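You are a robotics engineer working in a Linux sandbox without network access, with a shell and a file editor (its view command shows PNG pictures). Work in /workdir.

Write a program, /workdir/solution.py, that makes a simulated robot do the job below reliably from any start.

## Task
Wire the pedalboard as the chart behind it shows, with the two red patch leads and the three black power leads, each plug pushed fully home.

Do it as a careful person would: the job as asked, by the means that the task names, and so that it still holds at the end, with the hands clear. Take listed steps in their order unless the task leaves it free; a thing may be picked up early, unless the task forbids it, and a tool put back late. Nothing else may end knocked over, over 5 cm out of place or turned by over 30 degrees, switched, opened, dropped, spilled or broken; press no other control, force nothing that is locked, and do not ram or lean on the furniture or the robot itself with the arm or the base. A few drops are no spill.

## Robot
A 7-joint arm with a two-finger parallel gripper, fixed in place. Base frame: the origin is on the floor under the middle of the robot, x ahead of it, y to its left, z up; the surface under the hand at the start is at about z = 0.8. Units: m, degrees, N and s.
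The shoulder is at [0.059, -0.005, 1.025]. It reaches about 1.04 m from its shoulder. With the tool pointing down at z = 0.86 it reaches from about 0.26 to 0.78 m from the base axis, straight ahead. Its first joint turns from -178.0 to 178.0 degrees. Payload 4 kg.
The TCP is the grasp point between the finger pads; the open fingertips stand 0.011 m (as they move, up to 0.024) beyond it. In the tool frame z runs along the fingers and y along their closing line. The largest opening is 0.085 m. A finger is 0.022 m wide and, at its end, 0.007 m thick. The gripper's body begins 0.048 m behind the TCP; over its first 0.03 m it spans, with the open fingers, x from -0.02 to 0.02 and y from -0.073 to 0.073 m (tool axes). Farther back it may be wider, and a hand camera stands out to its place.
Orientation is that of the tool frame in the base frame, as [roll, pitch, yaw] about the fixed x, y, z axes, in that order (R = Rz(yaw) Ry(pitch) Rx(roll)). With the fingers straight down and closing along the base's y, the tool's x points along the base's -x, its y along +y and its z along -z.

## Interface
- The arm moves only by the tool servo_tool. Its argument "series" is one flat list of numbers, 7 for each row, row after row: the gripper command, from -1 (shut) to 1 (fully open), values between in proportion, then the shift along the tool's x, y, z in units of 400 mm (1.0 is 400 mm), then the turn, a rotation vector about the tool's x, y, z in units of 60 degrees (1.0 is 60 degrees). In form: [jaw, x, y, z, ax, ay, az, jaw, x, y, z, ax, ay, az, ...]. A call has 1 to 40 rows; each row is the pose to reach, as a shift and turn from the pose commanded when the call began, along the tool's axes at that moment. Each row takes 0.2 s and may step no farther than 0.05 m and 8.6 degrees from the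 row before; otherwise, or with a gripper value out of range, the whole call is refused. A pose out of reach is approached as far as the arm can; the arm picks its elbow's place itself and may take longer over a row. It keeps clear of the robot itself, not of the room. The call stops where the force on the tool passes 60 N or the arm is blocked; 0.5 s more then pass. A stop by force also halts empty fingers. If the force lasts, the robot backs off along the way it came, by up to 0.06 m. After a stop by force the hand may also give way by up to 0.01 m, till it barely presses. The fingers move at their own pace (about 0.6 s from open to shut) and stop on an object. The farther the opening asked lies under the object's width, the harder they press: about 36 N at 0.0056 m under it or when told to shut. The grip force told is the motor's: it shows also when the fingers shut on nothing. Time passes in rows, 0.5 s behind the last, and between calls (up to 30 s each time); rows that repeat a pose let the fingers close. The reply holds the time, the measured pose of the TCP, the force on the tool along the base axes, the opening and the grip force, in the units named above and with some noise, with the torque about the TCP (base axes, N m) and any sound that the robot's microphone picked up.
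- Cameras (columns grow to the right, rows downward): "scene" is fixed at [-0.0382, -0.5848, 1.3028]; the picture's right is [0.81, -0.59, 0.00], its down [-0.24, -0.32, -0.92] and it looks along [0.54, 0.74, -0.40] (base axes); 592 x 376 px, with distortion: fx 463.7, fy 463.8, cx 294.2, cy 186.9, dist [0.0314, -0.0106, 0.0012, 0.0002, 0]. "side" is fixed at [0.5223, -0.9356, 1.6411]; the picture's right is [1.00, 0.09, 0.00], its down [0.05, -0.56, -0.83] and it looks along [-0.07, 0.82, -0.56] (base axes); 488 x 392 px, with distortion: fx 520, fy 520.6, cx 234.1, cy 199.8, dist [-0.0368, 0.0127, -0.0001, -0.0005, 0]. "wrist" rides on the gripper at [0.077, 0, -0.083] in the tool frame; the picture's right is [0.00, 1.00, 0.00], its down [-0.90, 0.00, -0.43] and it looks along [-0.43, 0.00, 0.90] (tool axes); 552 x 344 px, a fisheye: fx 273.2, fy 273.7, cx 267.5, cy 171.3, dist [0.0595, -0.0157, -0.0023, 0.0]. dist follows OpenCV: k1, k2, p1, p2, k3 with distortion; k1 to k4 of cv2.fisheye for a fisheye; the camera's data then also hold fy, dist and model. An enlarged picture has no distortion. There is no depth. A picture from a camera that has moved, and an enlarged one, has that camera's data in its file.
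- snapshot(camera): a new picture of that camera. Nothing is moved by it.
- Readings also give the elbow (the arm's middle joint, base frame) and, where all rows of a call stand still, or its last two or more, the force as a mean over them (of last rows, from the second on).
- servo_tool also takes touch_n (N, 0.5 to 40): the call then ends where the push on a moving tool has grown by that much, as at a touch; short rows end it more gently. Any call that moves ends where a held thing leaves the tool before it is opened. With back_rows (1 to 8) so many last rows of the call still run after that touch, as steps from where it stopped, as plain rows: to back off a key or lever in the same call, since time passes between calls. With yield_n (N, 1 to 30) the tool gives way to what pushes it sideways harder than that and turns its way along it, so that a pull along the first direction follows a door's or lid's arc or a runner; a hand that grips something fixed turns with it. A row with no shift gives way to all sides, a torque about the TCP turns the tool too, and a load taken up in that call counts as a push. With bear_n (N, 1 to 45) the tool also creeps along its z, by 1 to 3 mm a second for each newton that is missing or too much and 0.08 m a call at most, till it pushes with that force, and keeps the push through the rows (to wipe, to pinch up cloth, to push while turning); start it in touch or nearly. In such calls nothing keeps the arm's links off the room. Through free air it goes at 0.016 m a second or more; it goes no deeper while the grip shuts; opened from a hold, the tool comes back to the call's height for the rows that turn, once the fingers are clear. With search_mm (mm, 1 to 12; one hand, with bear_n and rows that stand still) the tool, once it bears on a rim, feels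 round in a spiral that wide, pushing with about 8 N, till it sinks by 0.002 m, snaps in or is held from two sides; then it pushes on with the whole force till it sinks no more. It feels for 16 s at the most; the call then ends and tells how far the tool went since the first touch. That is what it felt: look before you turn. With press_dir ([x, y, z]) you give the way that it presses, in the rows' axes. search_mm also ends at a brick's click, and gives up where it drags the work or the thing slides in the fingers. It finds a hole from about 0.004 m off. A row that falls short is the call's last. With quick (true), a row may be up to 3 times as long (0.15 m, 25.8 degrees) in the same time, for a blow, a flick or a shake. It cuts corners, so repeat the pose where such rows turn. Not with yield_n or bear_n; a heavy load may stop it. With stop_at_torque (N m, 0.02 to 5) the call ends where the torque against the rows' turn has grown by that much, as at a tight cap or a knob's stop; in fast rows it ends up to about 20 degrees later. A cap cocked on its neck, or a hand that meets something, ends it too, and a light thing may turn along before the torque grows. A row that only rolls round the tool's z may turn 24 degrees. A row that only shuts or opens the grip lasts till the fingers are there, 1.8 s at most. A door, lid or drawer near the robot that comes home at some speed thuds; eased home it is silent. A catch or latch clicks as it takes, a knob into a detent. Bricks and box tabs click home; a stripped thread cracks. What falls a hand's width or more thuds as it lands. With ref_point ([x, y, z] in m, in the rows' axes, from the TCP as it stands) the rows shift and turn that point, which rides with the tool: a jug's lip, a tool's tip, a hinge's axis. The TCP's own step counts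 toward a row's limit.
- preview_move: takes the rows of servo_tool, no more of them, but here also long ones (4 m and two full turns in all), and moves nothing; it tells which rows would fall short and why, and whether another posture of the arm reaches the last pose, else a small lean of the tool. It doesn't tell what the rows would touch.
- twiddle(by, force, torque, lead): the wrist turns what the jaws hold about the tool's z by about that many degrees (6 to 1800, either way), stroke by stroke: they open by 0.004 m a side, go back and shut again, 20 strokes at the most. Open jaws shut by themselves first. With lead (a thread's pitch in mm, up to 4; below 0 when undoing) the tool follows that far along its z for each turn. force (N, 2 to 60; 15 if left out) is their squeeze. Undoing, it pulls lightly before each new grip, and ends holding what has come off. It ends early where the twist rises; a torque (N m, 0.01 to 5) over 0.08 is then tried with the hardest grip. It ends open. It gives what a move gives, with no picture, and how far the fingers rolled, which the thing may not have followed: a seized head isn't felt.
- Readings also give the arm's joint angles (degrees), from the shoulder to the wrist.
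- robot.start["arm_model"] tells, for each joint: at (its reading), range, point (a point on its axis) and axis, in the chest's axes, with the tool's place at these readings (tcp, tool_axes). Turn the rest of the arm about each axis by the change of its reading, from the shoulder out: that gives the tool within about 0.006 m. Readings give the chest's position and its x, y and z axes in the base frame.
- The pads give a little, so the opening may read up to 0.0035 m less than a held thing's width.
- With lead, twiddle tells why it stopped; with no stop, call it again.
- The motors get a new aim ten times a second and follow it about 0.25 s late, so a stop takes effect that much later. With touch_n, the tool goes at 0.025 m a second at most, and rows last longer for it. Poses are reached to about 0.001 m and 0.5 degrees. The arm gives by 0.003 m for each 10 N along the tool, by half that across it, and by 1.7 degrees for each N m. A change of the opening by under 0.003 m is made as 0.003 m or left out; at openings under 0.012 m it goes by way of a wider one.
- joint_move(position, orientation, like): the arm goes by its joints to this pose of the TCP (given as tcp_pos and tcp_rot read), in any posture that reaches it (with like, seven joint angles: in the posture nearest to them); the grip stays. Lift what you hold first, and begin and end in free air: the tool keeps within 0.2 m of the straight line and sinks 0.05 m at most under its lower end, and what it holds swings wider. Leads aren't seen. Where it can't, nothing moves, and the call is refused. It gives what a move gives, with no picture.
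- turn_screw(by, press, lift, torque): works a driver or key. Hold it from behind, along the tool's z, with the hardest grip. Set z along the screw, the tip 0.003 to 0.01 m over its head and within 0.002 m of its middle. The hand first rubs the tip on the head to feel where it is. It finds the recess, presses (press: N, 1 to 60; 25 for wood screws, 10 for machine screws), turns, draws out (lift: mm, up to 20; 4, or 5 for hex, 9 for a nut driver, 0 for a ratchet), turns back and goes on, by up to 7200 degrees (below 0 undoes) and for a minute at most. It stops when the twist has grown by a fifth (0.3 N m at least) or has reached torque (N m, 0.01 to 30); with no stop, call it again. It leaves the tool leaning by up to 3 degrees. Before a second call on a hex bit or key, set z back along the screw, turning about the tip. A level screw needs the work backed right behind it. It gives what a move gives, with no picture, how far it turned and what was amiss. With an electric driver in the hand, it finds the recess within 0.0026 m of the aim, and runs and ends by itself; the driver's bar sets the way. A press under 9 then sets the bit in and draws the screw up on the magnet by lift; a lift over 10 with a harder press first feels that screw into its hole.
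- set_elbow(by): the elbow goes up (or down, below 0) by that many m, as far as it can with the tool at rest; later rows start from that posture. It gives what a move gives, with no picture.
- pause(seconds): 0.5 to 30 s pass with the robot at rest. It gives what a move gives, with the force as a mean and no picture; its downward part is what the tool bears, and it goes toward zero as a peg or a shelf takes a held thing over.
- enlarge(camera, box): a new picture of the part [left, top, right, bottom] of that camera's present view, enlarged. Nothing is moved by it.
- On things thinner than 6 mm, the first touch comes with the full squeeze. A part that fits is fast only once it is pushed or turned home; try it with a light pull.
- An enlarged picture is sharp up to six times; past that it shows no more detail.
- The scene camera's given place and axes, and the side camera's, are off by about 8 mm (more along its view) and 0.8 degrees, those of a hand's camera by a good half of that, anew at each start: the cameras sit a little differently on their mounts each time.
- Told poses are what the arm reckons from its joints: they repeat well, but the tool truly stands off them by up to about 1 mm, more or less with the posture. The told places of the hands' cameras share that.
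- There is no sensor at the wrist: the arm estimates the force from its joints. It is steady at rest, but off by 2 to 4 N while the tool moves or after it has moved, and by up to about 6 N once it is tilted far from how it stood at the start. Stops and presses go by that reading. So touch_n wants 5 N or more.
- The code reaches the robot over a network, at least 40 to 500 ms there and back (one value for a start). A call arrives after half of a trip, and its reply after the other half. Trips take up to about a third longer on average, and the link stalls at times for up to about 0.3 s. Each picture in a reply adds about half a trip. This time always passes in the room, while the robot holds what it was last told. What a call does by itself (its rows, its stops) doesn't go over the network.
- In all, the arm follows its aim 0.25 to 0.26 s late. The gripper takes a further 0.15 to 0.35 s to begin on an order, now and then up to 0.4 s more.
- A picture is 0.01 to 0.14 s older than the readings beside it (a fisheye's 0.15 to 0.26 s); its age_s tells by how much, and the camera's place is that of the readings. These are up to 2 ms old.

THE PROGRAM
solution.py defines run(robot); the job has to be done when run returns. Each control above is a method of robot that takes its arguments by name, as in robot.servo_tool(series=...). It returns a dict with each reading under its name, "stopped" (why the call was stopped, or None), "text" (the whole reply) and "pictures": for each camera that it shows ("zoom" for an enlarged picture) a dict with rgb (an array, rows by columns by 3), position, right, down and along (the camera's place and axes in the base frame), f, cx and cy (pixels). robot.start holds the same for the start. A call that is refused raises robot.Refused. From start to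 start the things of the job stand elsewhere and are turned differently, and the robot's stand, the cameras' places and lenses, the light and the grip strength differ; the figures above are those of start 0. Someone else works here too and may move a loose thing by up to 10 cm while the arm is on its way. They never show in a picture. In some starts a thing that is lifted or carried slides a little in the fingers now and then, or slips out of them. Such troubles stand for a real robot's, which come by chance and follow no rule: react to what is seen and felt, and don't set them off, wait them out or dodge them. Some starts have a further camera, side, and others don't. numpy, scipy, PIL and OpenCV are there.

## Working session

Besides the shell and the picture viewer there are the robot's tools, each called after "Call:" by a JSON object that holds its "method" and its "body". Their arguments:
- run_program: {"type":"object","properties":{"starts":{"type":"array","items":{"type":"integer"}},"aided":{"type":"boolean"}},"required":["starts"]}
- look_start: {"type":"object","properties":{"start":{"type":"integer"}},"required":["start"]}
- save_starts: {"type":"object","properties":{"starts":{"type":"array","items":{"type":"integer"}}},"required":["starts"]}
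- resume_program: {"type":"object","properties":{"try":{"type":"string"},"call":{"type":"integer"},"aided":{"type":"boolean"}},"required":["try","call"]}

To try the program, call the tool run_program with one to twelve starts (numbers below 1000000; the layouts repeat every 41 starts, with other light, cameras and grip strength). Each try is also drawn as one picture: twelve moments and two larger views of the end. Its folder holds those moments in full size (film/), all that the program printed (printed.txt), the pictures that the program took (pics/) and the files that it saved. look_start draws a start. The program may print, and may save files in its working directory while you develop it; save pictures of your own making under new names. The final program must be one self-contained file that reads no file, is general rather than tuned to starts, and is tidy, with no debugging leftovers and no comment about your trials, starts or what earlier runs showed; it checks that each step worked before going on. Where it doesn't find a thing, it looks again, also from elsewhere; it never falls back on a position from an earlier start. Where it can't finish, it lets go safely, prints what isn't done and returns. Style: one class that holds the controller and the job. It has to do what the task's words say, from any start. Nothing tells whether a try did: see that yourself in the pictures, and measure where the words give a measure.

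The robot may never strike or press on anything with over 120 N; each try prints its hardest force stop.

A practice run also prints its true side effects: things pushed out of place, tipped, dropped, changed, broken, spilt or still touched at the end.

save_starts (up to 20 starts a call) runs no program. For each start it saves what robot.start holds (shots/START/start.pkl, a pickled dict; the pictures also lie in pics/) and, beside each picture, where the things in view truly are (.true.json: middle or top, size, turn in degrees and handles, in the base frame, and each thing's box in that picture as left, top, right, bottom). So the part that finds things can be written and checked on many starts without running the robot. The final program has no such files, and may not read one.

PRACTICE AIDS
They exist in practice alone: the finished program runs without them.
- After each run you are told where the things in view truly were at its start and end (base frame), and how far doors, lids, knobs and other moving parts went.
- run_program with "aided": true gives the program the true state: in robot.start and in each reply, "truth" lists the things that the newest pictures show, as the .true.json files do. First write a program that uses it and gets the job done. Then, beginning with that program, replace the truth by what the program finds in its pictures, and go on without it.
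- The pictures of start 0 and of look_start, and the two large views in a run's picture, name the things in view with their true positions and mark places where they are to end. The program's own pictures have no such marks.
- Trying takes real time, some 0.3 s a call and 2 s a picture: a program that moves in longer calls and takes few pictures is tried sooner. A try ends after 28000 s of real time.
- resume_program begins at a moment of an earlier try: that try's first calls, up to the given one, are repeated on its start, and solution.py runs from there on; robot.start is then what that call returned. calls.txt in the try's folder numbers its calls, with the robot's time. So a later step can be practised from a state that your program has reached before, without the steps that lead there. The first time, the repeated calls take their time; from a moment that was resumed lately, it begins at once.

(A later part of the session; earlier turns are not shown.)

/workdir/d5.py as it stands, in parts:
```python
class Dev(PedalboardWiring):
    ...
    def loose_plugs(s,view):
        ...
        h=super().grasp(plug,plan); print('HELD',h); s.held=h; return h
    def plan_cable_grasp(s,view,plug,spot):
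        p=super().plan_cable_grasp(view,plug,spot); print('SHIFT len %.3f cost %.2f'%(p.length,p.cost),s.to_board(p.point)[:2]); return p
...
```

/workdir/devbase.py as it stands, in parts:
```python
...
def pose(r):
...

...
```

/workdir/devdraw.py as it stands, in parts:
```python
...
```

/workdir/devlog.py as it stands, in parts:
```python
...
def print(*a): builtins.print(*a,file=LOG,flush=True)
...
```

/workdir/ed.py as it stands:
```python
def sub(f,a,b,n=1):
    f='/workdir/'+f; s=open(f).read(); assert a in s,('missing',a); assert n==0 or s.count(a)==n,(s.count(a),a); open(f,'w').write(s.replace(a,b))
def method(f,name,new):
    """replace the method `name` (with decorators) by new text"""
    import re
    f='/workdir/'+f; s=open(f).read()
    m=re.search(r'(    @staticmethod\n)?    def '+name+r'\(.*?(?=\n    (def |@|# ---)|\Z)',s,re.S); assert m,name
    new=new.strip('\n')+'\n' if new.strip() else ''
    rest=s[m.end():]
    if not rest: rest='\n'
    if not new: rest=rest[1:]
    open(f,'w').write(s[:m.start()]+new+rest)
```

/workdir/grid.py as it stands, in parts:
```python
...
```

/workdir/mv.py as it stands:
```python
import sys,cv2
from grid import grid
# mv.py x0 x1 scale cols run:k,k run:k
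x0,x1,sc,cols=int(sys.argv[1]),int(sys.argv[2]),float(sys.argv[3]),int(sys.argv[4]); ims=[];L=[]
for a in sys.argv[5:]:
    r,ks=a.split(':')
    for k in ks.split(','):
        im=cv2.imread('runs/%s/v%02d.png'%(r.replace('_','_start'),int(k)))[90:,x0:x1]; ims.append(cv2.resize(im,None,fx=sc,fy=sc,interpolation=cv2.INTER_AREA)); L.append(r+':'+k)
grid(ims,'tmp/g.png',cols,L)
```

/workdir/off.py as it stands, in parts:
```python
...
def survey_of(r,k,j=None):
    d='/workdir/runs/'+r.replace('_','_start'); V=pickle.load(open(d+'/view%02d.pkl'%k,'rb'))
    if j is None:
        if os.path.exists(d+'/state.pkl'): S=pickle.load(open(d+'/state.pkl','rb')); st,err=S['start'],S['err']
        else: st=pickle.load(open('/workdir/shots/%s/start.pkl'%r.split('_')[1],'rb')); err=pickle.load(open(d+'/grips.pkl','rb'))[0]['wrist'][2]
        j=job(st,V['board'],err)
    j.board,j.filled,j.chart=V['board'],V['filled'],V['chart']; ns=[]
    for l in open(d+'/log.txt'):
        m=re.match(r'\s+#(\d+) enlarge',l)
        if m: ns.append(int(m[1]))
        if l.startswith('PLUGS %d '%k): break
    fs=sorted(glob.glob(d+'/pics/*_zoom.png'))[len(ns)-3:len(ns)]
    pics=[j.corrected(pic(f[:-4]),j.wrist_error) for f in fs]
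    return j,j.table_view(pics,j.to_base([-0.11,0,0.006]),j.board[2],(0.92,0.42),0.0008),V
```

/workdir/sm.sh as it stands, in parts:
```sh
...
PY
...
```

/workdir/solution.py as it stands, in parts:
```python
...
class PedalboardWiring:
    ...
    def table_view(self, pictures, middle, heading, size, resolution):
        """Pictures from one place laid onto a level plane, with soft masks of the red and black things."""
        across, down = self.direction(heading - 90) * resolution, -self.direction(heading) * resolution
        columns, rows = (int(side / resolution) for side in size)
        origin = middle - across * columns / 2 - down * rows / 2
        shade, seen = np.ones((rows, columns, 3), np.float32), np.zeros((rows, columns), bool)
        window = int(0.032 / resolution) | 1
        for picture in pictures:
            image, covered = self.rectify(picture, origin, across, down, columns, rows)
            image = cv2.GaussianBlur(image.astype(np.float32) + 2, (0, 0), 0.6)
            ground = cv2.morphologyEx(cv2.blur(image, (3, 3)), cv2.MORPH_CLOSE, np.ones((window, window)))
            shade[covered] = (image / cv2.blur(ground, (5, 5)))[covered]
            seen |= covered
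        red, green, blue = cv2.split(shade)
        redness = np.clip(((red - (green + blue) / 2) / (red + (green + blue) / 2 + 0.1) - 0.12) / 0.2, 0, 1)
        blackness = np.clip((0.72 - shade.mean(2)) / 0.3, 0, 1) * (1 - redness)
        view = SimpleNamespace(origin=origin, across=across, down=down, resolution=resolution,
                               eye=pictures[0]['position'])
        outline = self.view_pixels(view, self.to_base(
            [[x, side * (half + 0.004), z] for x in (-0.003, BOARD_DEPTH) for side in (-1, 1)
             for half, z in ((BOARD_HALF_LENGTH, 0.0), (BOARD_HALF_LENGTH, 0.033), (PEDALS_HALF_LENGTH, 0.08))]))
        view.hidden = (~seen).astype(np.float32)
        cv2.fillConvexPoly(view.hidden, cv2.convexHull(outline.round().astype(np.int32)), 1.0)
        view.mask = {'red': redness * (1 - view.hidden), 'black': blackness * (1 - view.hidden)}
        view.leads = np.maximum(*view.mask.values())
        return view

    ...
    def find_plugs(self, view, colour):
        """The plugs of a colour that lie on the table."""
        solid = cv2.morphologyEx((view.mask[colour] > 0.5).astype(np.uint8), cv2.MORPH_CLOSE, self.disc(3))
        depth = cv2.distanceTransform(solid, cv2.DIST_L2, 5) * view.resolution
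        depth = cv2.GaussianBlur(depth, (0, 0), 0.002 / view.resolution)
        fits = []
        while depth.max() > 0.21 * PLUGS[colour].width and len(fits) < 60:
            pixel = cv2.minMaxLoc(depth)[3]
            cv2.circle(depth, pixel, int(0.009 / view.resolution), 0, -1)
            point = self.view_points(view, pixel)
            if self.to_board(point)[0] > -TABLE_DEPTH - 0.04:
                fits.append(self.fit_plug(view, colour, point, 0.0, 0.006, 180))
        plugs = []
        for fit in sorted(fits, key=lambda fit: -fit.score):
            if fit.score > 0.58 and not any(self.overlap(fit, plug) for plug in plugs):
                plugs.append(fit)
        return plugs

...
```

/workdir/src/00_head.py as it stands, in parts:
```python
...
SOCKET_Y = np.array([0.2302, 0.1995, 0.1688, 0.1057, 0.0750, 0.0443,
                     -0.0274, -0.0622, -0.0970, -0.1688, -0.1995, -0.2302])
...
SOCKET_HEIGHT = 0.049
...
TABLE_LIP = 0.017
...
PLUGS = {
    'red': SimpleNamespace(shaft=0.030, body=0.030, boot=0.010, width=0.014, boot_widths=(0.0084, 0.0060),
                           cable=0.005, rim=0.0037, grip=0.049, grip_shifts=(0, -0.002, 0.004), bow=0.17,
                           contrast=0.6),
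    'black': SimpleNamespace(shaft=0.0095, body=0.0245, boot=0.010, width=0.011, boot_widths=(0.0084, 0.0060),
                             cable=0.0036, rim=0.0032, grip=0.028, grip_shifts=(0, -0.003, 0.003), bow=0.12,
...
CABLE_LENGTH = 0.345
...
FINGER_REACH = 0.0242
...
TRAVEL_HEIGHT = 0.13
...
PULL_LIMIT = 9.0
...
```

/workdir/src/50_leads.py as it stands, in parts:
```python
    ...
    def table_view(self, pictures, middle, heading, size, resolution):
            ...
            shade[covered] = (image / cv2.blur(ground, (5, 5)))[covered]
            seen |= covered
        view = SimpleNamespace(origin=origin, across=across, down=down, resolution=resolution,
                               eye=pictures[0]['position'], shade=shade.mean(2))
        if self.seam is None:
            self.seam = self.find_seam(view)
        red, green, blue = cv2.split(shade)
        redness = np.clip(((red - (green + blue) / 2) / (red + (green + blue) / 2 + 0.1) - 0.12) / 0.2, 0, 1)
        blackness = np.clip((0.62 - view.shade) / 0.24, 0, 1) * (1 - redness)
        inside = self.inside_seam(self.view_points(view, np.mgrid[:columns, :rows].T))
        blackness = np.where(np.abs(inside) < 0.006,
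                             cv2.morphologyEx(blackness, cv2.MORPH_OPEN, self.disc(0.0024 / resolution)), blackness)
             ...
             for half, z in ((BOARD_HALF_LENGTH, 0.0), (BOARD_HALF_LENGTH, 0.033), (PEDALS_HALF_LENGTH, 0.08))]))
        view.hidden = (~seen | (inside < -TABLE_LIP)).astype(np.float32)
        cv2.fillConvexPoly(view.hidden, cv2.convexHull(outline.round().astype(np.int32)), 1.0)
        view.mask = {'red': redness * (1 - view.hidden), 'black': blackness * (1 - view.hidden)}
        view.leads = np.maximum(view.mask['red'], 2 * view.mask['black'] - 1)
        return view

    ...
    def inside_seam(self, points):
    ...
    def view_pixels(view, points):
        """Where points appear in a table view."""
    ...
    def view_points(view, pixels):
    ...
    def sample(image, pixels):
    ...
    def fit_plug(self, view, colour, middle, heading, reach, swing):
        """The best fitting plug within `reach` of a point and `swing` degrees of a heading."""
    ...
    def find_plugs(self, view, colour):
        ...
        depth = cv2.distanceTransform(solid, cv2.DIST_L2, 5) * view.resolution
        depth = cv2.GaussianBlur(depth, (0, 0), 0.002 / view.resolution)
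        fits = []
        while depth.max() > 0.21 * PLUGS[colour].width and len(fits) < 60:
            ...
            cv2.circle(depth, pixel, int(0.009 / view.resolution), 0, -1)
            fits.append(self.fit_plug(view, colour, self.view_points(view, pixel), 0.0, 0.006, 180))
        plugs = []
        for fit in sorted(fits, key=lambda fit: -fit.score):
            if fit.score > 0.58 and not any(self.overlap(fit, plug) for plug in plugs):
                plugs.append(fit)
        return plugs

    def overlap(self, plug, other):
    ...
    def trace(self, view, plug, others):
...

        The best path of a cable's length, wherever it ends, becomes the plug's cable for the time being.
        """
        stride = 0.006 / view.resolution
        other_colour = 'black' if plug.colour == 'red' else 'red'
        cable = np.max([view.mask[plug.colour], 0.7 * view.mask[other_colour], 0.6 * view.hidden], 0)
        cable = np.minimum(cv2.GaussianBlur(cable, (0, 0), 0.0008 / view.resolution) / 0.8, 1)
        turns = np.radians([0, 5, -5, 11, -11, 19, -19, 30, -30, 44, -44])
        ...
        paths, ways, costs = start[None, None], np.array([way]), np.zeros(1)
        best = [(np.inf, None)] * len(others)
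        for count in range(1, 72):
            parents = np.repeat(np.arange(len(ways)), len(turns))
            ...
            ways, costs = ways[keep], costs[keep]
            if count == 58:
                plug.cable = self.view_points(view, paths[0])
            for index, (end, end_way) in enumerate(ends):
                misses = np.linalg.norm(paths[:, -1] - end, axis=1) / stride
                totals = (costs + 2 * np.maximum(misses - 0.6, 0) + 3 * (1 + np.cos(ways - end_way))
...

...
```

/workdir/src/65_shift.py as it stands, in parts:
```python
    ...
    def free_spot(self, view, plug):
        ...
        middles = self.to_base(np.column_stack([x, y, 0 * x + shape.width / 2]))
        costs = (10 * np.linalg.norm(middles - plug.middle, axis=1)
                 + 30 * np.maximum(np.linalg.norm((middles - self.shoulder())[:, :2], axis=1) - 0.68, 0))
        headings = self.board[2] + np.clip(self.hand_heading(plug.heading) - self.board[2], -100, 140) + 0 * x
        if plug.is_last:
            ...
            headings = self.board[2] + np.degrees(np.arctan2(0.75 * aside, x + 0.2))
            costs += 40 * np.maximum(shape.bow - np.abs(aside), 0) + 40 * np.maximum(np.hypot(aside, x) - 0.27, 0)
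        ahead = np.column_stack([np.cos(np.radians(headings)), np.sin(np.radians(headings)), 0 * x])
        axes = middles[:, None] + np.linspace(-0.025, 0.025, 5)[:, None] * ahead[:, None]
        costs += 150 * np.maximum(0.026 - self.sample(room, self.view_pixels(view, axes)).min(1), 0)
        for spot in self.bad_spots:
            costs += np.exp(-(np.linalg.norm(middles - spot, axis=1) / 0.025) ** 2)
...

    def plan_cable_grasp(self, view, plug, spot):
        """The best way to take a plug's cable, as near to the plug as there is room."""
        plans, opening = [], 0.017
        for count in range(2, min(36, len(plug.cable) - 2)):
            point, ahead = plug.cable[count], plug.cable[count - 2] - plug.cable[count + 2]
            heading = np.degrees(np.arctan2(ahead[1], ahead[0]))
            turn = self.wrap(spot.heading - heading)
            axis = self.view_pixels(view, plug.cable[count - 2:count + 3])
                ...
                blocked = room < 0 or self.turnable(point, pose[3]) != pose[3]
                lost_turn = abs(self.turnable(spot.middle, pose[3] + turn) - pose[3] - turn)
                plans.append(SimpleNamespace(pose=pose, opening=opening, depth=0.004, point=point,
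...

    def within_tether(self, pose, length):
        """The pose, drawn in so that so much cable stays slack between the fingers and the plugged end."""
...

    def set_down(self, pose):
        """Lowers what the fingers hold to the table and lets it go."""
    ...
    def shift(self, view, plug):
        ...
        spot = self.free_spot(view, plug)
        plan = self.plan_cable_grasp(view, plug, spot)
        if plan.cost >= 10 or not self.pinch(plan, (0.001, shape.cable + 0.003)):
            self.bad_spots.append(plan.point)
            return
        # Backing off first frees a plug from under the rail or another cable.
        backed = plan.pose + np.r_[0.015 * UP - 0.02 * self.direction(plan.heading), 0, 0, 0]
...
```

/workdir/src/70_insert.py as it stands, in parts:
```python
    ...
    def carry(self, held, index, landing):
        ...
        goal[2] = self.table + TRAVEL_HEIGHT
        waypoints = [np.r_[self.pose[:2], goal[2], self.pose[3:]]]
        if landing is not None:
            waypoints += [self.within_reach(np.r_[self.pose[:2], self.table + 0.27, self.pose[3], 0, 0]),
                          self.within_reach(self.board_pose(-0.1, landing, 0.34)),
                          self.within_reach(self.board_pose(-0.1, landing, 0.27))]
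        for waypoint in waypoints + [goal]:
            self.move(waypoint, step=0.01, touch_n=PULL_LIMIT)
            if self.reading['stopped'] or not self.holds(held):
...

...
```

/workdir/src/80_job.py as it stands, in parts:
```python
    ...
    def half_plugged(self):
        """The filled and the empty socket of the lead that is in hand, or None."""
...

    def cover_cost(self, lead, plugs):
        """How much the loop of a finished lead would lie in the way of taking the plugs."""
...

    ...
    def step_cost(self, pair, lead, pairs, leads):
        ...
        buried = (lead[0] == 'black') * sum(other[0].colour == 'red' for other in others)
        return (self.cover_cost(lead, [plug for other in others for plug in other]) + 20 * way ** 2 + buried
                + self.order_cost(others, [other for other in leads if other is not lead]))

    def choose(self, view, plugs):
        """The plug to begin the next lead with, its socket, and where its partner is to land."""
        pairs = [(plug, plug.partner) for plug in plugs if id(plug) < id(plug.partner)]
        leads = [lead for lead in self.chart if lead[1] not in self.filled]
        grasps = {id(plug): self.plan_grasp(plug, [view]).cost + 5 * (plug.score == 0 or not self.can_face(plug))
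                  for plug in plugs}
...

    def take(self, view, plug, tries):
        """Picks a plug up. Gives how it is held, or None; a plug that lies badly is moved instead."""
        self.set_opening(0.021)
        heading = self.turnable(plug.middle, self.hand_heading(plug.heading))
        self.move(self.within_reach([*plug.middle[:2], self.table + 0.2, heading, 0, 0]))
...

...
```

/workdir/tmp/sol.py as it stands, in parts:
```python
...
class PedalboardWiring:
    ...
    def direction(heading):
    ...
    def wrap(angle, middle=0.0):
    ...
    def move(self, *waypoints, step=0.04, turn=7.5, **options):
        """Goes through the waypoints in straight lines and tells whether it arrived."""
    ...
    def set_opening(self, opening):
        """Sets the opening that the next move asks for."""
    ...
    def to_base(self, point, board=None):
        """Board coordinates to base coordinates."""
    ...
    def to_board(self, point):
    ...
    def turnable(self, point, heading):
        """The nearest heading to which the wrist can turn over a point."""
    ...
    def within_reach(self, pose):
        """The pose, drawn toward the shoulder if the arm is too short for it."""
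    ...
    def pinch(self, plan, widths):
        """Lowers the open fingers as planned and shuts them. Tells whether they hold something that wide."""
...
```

View /workdir/tmp/g.png

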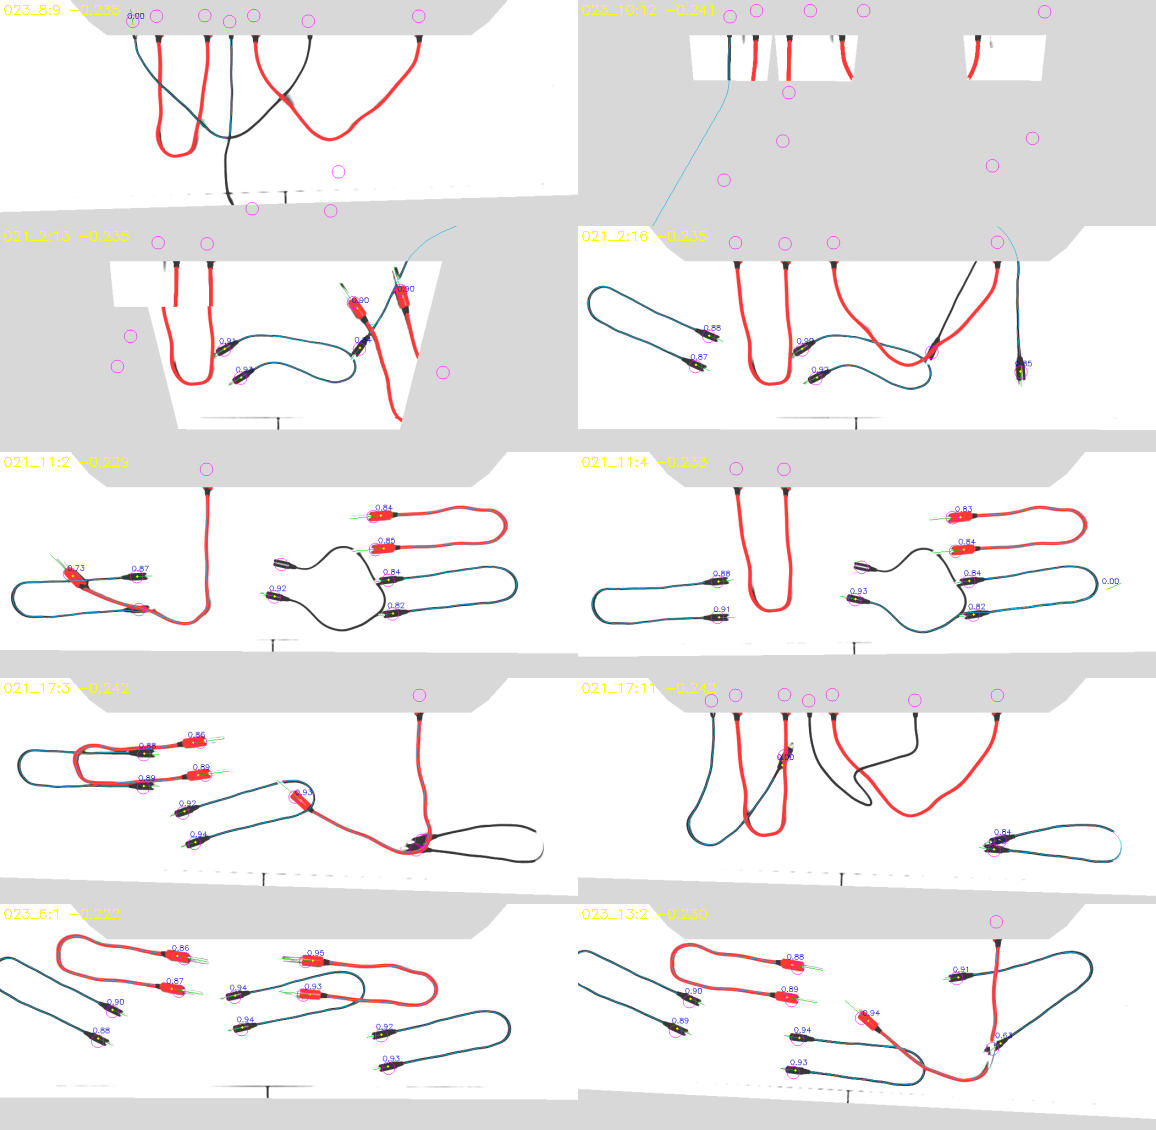

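```bash
cd /workdir && python3 - <<'E'
from ed import *
f='src/50_leads.py'
sub(f,"np.clip((0.62 - view.shade) / 0.24, 0, 1)","np.clip((0.72 - view.shade) / 0.3, 0, 1)")
sub(f,"""        view.hidden = (~seen | (inside < -TABLE_LIP)).astype(np.float32)
""","""        view.off_table = inside < -TABLE_LIP
        view.hidden = (~seen | view.off_table).astype(np.float32)
""")
sub(f,"""        view.leads = np.maximum(view.mask['red'], 2 * view.mask['black'] - 1)
""","""        # Shadows count a little as black, but never as something in the way.
        view.leads = np.maximum(view.mask['red'], view.mask['black'] * np.clip((0.5 - view.shade) / 0.1, 0, 1))
""")
sub(f,"""        cable = np.max([view.mask[plug.colour], 0.7 * view.mask[other_colour], 0.6 * view.hidden], 0)
""","""        cable = np.max([view.mask[plug.colour], 0.7 * view.mask[other_colour], 0.6 * view.hidden,
                        np.float32(0.77) * view.off_table], 0)
""")
sub(f,"""                plug.cable = self.view_points(view, paths[0])
""","""                hanging = self.inside_seam(self.view_points(view, paths[:, -1])) < -TABLE_LIP
                plug.cable = self.view_points(view, paths[(costs - 2.5 * hanging).argmin()])
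""")
f='src/65_shift.py'
sub(f,"""            costs += 40 * np.maximum(shape.bow - np.abs(aside), 0) + 40 * np.maximum(np.hypot(aside, x) - 0.27, 0)
""","""            costs += 40 * np.maximum(shape.bow - np.abs(aside), 0) + 40 * np.maximum(np.hypot(aside, x) - 0.27, 0)
        else:
            # A free lead is drawn along; pushed back, its bend could go over the table's edge.
            costs += 15 * np.maximum((plug.middle - middles) @ self.direction(plug.heading), 0)
""")
sub(f,"""        costs = (10 * np.linalg.norm(middles - plug.middle, axis=1)
""","""        costs = (10 * np.linalg.norm(middles - plug.middle, axis=1)
                 + 30 * np.maximum(0.05 - self.inside_seam(middles), 0)
""")
sub(f,"""    def plan_cable_grasp(self, view, plug, spot):
        \"\"\"The best way to take a plug's cable, as near to the plug as there is room.\"\"\"
        plans, opening = [], 0.017
        for count in range(2, min(36, len(plug.cable) - 2)):""","""    def plan_cable_grasp(self, view, plug, spot=None):
        \"\"\"The best way to take a plug's cable, as near to the plug as there is room, to bring it to a spot.\"\"\"
        plans, opening = [], 0.017
        for count in range(2, min(40, len(plug.cable) - 2)):""")
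sub(f,"turn = self.wrap(spot.heading - heading)","turn = self.wrap(spot.heading - heading) if spot else 0.0")
sub(f,"lost_turn = abs(self.turnable(spot.middle, pose[3] + turn) - pose[3] - turn)","lost_turn = abs(self.turnable(spot.middle if spot else point, pose[3] + turn) - pose[3] - turn)")
sub(f,"""        plan = self.plan_cable_grasp(view, plug, spot)
        if plan.cost >= 10 or not self.pinch(plan, (0.001, shape.cable + 0.003)):
            self.bad_spots.append(plan.point)
            return
""","""        plan = self.take_cable(view, plug, spot)
        if plan is None:
            return
""")
sub(f,"""    def within_tether(""","""    def take_cable(self, view, plug, spot=None):
        \"\"\"Takes a plug's cable. Gives the plan by which it did, or None.\"\"\"
        plan = self.plan_cable_grasp(view, plug, spot)
        if plan.cost < 10 and self.pinch(plan, (0.001, PLUGS[plug.colour].cable + 0.003)):
            return plan
        self.bad_spots.append(plan.point)
        return None

    def within_tether(""")
s=open(f).read().rstrip('\n')+'''

    def haul_in(self, view, plug):
        """Draws the last plug of a lead, which hangs over the table's edge, back up by its cable."""
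        plan = self.take_cable(view, plug)
        if plan is None:
            return
        filled, empty = SOCKET_Y[list(self.half_plugged())]
        slack = CABLE_LENGTH - plan.length
        high, low = (self.within_tether(np.r_[self.to_base(point), plan.pose[3:]], slack) for point in (
            [-0.045, filled, FINGER_REACH + SOCKET_HEIGHT + slack - 0.045],
            [-0.11, filled + np.sign(empty - filled) * 0.06, FINGER_REACH]))
        high[2] = max(high[2], self.table + TRAVEL_HEIGHT)
        self.move(plan.pose + [0, 0, 0.04, 0, 0, 0], high, step=0.005, touch_n=PULL_LIMIT)
        self.set_down(low)

'''
open(f,'w').write(s)
f='src/70_insert.py'
sub(f,"""        waypoints = [np.r_[self.pose[:2], goal[2], self.pose[3:]]]
        if landing is not None:
""","""        waypoints = [np.r_[self.pose[:2], goal[2], self.pose[3:]]]
        if held.colour == 'black' and not self.half_plugged():
            # Turned high up, the cable twists instead of sweeping its other plug along.
            waypoints += [self.within_reach(np.r_[self.pose[:2], self.table + 0.27, heading, 0, 0])
                          for heading in (self.pose[3], goal[3])]
        if landing is not None:
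""")
f='src/80_job.py'
sub(f,"""        self.set_opening(0.021)
        heading = self.turnable(plug.middle""","""        if plug.is_last and plug.score == 0 and self.inside_seam(plug.middle) < -TABLE_LIP:
            self.haul_in(view, plug)
            return None
        self.set_opening(0.021)
        heading = self.turnable(plug.middle""")
sub(f,"""        return (self.cover_cost(lead, [plug for other in others for plug in other]) + 20 * way ** 2 + buried
""","""        buried += 3 * sum(other[0].lead in pair[0].under for other in others)
        return (self.cover_cost(lead, [plug for other in others for plug in other]) + 20 * way ** 2 + buried
""")
sub(f,"""    def cover_cost(""","""    def lies_under(self, view, plug, other):
        \"\"\"Tells whether a plug's lead passes under another one's.\"\"\"
        lines = [np.vstack([end.middle, end.cable, end.partner.middle]) for end in (plug, other)]
        lines = [cv2.resize(line, (3, 4 * len(line))) for line in lines]
        gaps = np.linalg.norm((lines[0][:, None] - lines[1])[..., :2], axis=2)
        for first, second in np.argwhere((gaps < 0.002) & (gaps == cv2.erode(gaps, np.ones((15, 15))))):
            if plug.colour != other.colour:
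                redness = self.sample(view.mask['red'], self.view_pixels(view, lines[0][[first]]))[0]
                under = (redness > 0.5) == (other.colour == 'red')
            else:
                # A plug holds its end of the cable up, so that end comes to lie on top.
                under = min(first, len(lines[0]) - first) > min(second, len(lines[1]) - second)
            if under:
                return True
        return False

    def cover_cost(""")
sub(f,"""        leads = [lead for lead in self.chart if lead[1] not in self.filled]
""","""        for pair in pairs:
            pair[0].under = [other[0].lead for other in pairs
                             if other is not pair and self.lies_under(view, pair[0], other[0])]
        leads = [lead for lead in self.chart if lead[1] not in self.filled]
""")
sub('d5.py',"def plan_cable_grasp(s,view,plug,spot):","def haul_in(s,view,plug):\n        print('NOTE HAUL'); super().haul_in(view,plug)\n    def plan_cable_grasp(s,view,plug,spot):")
sub('off.py',"""    fs=sorted(glob.glob(d+'/pics/*_zoom.png'))[len(ns)-3:len(ns)]
""","""    fs=sorted(glob.glob(d+'/pics/*_zoom.png')); ms=[int(os.path.basename(f).split('_')[0]) for f in fs]
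    fs=[f for m,f in sorted(zip(ms,fs))][len(ns)-3:len(ns)]
""")
E
cat > t_ch.py <<'E'
from off import *
for r in sys.argv[1:]:
    j,view,V=survey_of(r,1); P=j.loose_plugs(view); c=j.choose(view,P)
    nm=lambda p:'%s%+.2f'%(p.colour[0],j.to_board(p.middle)[1]); by={p.lead:nm(p) for p in P}
    print(r,len(P),[by[p.lead]+'<'+','.join(by[u] for u in p.under) for p in P if getattr(p,'under',None)],'->',nm(c[0]),c[1])
E
python3 t_ch.py 023_10 023_8 023_4 023_6 023_12 023_13 021_2 021_11 021_17 021_23 019_3 019_9 019_16 018_7 2>&1 | tail -15; python3 t_sv.py 023_10 023_8 021_2 021_11 021_17
```

```text
021_2 10 ['b-0.11<r-0.10'] -> r+0.04 3
021_11 10 [] -> r+0.17 3
021_17 10 ['b+0.21<r+0.14'] -> r-0.00 9
021_23 10 ['r+0.02<b-0.00'] -> r+0.17 3
019_3 10 ['b-0.20<r-0.04'] -> r+0.09 3
019_9 10 ['b+0.11<b-0.06'] -> r+0.05 5
019_16 10 ['b-0.18<r-0.09'] -> r-0.09 9
Traceback (most recent call last):
  File "/workdir/t_ch.py", line 3, in <module>
    j,view,V=survey_of(r,1); P=j.loose_plugs(view); c=j.choose(view,P)
             ~~~~~~~~~^^^^^
  File "/workdir/off.py", line 18, in survey_of
    else: st=pickle.load(open('/workdir/shots/%s/start.pkl'%r.split('_')[1],'rb')); err=pickle.load(open(d+'/grips.pkl','rb'))[0]['wrist'][2]
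                                                                                        ~~~~~~~~~~~~~~~~~~~~~~~~~~~~~~~~~~~~~~~~~^^^^^^^^^
KeyError: 'wrist'
023_10 -0.242 4:7/7 .73[([-.2, -.18], .73)] 5:7/7 .63 7:6/6 .63 8:6/6 .00[([-.29, -.4], .0)] 9:5/5 .00[([-.29, -.39], .0)] 10:5/5 .00[([-.28, -.4], .0)] 11:5/5 .00[([-.28, -.4], .0)] 12:1/5 .00[([-.33, .31], .0)] 13:5/5 .00[([-.28, -.4], .0)] 14:5/5 .00[([-.28, -.4], .0)] 15:5/5 .00[([-.29, -.4], .0)] 16:1/5 .00[([-.33, .31], .0)] 17:5/5 .00[([-.29, -.38], .0)] 18:5/5 .00[([-.29, -.38], .0)]
023_8 -0.235 6:4/6 .86 7:3/5 .89 8:2/4 .89 9:1/3 .00[([-.33, -.02], .0)] 10:1/3 .00[([-.33, -.02], .0)] 11:1/3 .00[([-.33, -.01], .0)] 12:1/3 .00[([-.32, .18], .0)] 13:1/3 .00[([-.33, -.06], .0)] 14:1/3 .00[([-.34, -.04], .0)] 15:1/3 .59[([-.24, .01], .59)] 16:1/3 .00[([-.33, -.05], .0)] 17:1/3 .64[([-.24, .01], .64)] 18:1/3 .61[([-.24, .01], .61)]
021_2 -0.235 11:8/8 .63 13:6/8 .00[([.1, -.39], .0)] 14:7/7 .00[([.1, -.41], .0)] 15:7/7 .00[([.1, -.4], .0)] 16:6/6 .00[([.1, -.41], .0)]
021_11 -0.237 2:9/9 .00 3:9/9 .69
021_17 -0.242 3:9/9 .00[([-.21, .18], .0)] 4:7/9 .85 11:3/3 .00[([-.08, .12], .0)]
```

```bash
cd /workdir && python3 t_ch.py 023_10 023_8 023_4 023_6 023_12 023_13 && python3 t_sv2.py 0.55 2 023_10:8,9 023_8:9,15 021_2:14 021_23:1
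```

```text
023_10 10 ['r+0.05<b+0.13'] -> b+0.13 6
023_8 10 ['b-0.01<b-0.14'] -> r+0.16 3
023_4 10 [] -> r+0.06 2
023_6 10 ['b+0.08<r-0.03'] -> r-0.03 5
023_12 10 ['b-0.20<r-0.12'] -> r+0.05 3
023_13 10 ['r-0.10<b-0.16', 'b-0.16<r-0.10'] -> r-0.10 9
```

View /workdir/tmp/g.png

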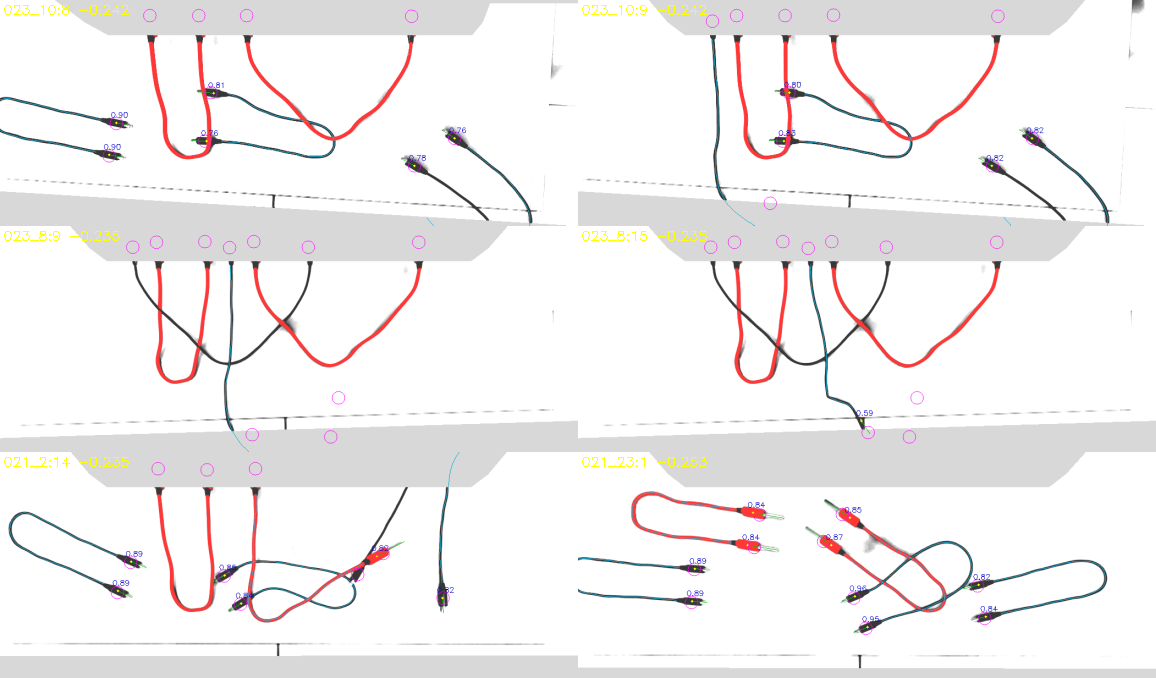

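```bash
cd /workdir && python3 - <<'E'
from ed import *
f='src/50_leads.py'
sub(f,"""        view.off_table = inside < -TABLE_LIP
        view.hidden = (~seen | view.off_table).astype(np.float32)
""","""        view.hidden = (~seen).astype(np.float32)
""")
sub(f,"""        # Shadows count""","""        view.hidden[inside < -TABLE_LIP] = 1
        # Shadows count""")
sub(f,"""        cable = np.max([view.mask[plug.colour], 0.7 * view.mask[other_colour], 0.6 * view.hidden,
                        np.float32(0.77) * view.off_table], 0)
""","""        cable = np.max([view.mask[plug.colour], 0.7 * view.mask[other_colour], 0.6 * view.hidden], 0)
""")
sub(f,"""            if count == 58:
                hanging = self.inside_seam(self.view_points(view, paths[:, -1])) < -TABLE_LIP
                plug.cable = self.view_points(view, paths[(costs - 2.5 * hanging).argmin()])
""","""            over = np.flatnonzero(self.inside_seam(self.view_points(view, paths[:, -1])) < -TABLE_LIP)
            if count < 58 and len(over) and costs[over[0]] < hanging[0]:
                hanging = costs[over[0]], self.view_points(view, paths[over[0]])
            if count == 58:
                plug.cable = self.view_points(view, paths[0])
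                if hanging[0] < costs[0] + 0.5:
                    beyond = 0.006 * np.arange(1, 60 - len(hanging[1]))[:, None] * self.seam[1]
                    plug.cable = np.vstack([hanging[1], hanging[1][-1] - beyond])
""")
sub(f,"""        best = [(np.inf, None)] * len(others)
""","""        best, hanging = [(np.inf, None)] * len(others), (np.inf, None)
""")
sub(f,"""        The best path of a cable's length, wherever it ends, becomes the plug's cable for the time being.
""","""        The best path of a cable's length, wherever it ends, becomes the plug's cable for the time being.
        One that leaves the table is taken to hang down there.
""")
sub(f,"""            fits.append(self.fit_plug(view, colour, self.view_points(view, pixel), 0.0, 0.006, 180))
""","""            point = self.view_points(view, pixel)
            if self.inside_seam(point) > -TABLE_LIP:
                fits.append(self.fit_plug(view, colour, point, 0.0, 0.006, 180))
""")
sub(f,"""            if fit.score > 0.58 and not any(self.overlap(fit, plug) for plug in plugs):""",
"""            least = 0.58 if self.inside_seam(fit.middle) > 0.005 else 0.72
            if fit.score > least and not any(self.overlap(fit, plug) for plug in plugs):""")
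sub(f,"""        depth = cv2.GaussianBlur(depth, (0, 0), 0.002 / view.resolution)
""","""        depth = cv2.GaussianBlur(depth, (0, 0), 0.002 / view.resolution) * (1 - view.hidden)
""")
sub(f,"""            point = self.view_points(view, pixel)
            if self.inside_seam(point) > -TABLE_LIP:
                fits.append(self.fit_plug(view, colour, point, 0.0, 0.006, 180))
""","""            fits.append(self.fit_plug(view, colour, self.view_points(view, pixel), 0.0, 0.006, 180))
""")
E
python3 t_sv.py 023_10 023_8 021_2 021_11 021_17 023_6 021_23; python3 mkres.py 023_10 9
```

```text
023_10 -0.242 4:7/7 .73[([-.2, -.18], .73)] 5:7/7 .63 7:6/6 .63 9:5/5 .00[([-.38, .21], .0)] 10:5/5 .00[([-.38, .22], .0)] 11:5/5 .00[([-.34, .21], .0)] 12:1/5 .00[([-.38, .21], .0)] 13:5/5 .00[([-.54, -.27], .0)] 14:5/5 .00[([-.36, .22], .0)] 15:5/5 .00[([-.37, .22], .0)] 16:1/5 .00[([-.38, .21], .0)] 17:5/5 .00[([-.36, .22], .0)] 18:5/5 .00[([-.36, .18], .0)]
023_8 -0.235 6:4/6 .86 7:3/5 .89 8:2/4 .89 9:1/3 .00[([-.38, .08], .0)] 10:1/3 .00[([-.38, .08], .0)] 11:1/3 .00[([-.37, .07], .0)] 12:1/3 .00[([-.38, .08], .0)] 13:1/3 .00[([-.38, .03], .0)] 14:1/3 .00[([-.36, .03], .0)] 15:1/3 .00[([-.35, .0], .0)] 16:1/3 .00[([-.38, .05], .0)] 17:1/3 .00[([-.35, -.0], .0)] 18:1/3 .00[([-.35, .0], .0)]
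021_2 -0.235 11:8/8 .63 13:6/8 .00[([.1, -.39], .0)] 14:7/7 .00[([.1, -.41], .0)] 15:7/7 .00[([.1, -.4], .0)] 16:6/6 .00[([.1, -.41], .0)]
021_11 -0.237 2:9/9 .00 3:9/9 .69
021_17 -0.242 3:9/9 .00[([-.21, .18], .0)] 4:7/9 .85 11:3/3 .00[([-.08, .12], .0)]
023_6 -0.242 
021_23 -0.253 
1669 solution.py
call 266
```

Call:
{"method": "resume_program", "body": {"try": "023_start10", "call": 266, "aided": true}}

```text
start 10: the program ran to its end; ended at 992 s after 218 calls; force stops 0; side effects: none; picture: runs/025_start10/film.png
truly, at the start (base frame, m): red patch lead middle [0.32, 0.444, 0.803]; patch plug middle [0.394, 0.351, 0.807], turned 53.0 degrees; patch plug middle [0.425, 0.387, 0.807], turned -141.0 degrees; red patch lead middle [0.576, 0.244, 0.803]; patch plug middle [0.465, 0.287, 0.807], turned -140.0 degrees; patch plug middle [0.491, 0.327, 0.807], turned -149.0 degrees; black power lead middle [0.134, 0.551, 0.802]; power plug middle [0.179, 0.448, 0.805], turned 109.0 degrees; power plug middle [0.218, 0.477, 0.805], turned -152.0 degrees; black power lead middle [0.384, 0.323, 0.805]; power plug middle [0.295, 0.378, 0.805], turned -128.0 degrees; power plug middle [0.344, 0.434, 0.805], turned 32.0 degrees; black power lead middle [0.56, 0.077, 0.802]; power plug middle [0.489, 0.163, 0.805], turned -164.0 degrees; power plug middle [0.531, 0.185, 0.805], turned 40.0 degrees
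truly, at the end (base frame, m): red patch lead middle [0.276, 0.321, 0.823]; patch plug middle [0.36, 0.403, 0.849], turned -31.0 degrees; patch plug middle [0.305, 0.434, 0.849], turned -84.0 degrees; red patch lead middle [0.449, 0.238, 0.841]; patch plug middle [0.414, 0.372, 0.849], turned -27.0 degrees; patch plug middle [0.6, 0.268, 0.849], turned 131.0 degrees; black power lead middle [0.379, 0.358, 0.847]; power plug middle [0.444, 0.318, 0.811], turned 6.0 degrees; power plug middle [0.275, 0.442, 0.848], turned -83.0 degrees; black power lead middle [0.34, 0.294, 0.807]; power plug middle [0.281, 0.379, 0.806], turned 39.0 degrees; power plug middle [0.31, 0.396, 0.807], turned 16.0 degrees; black power lead middle [0.555, 0.031, 0.801]; power plug middle [0.502, 0.142, 0.806], turned 19.0 degrees; power plug middle [0.572, 0.133, 0.806], turned 15.0 degrees; pedalboard middle [0.485, 0.407, 0.845], turned -29.0 degrees
```

```bash
cd /workdir && ./sm.sh 025; cat runs/025_start10/printed.txt; grep -n "COL" runs/025_start10/log.txt | head -12 | tr '\n' ' '; ls runs/025_start10/v*.png | wc -l; python3 mv.py 0 1150 0.55 2 025_10:1,2,3,4,5,6
```

```text
== 025_start10
guess [-.38 .21]
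1 b [-.38 .21] 176>6 HAUL SHIFT .13 c1.80 [-.22 .21]
2 b [-.11 .19] 154>6 c0.9 g(3.6,-0.4,0) ERR(-1.7,0.8,0|1) nolineup
3 b [-.09 .18] 12>6 c1.9 SPOT [-.09 .31] 38 SHIFT .03 c0.30 [-.11 .14]
4 b [-.09 .18] 2>6 c1.5 g(2.8,-4.0,11) ERR(-3.7,2.7,11|16) search FAIL d9.4 located [0. 0. -0.1]
5 b [-.01 .11] -86>6 nomeasure SPOT [-.08 -.06] -60 SHIFT .01 c10.10 [-.01 .14] guess [-.14 -.05]
6 b [-.13 -.05] -99>6 nomeasure SPOT [-.08 -.05] -59 SHIFT .04 c0.40 [-.12 .01] guess [-.12 -.07]
7 b [-.12 -.07] -94>6 nomeasure SPOT [-.08 -.05] -59 SHIFT .01 c1.02 [-.11 -.03]
8 b [-.13 -.07] -126>6 nomeasure SPOT [-.08 -.05] -59 SHIFT .01 c0.67 [-.12 -.05] guess [-0.1 -.02]
9 b [-.10 -.02] -73>6 nomeasure SPOT [-.18 0.] -82 SHIFT .02 c0.20 [-.11 .02] guess [-.16 -.05]
10 b [-.16 -.05] -140>6 nomeasure SPOT [-.14 .00] -68 SHIFT .01 c6.20 [-.13 -.02]
Stopped: a plug could not be found, taken or pushed home.
DONE 5 218
4:COL [-4.   0.5 -4.1] 27:COL [-2.6  0.4 -4.2] 65:COL [-3.3  1.  -3.8] 88:COL [-4.4  1.4 -4. ] 137:COL [-4.7  1.9 -4.1] 150:COL [-3.6  0.2 -4. ] 166:COL [-1.8  0.5 -4. ] 194:COL [-2.7 -0.7 -4.2] 214:COL [-3.1  1.  -3.8] 245:COL [-3.8  0.9 -4.2] 271:COL [-3.5  0.8 -4. ] 10
```

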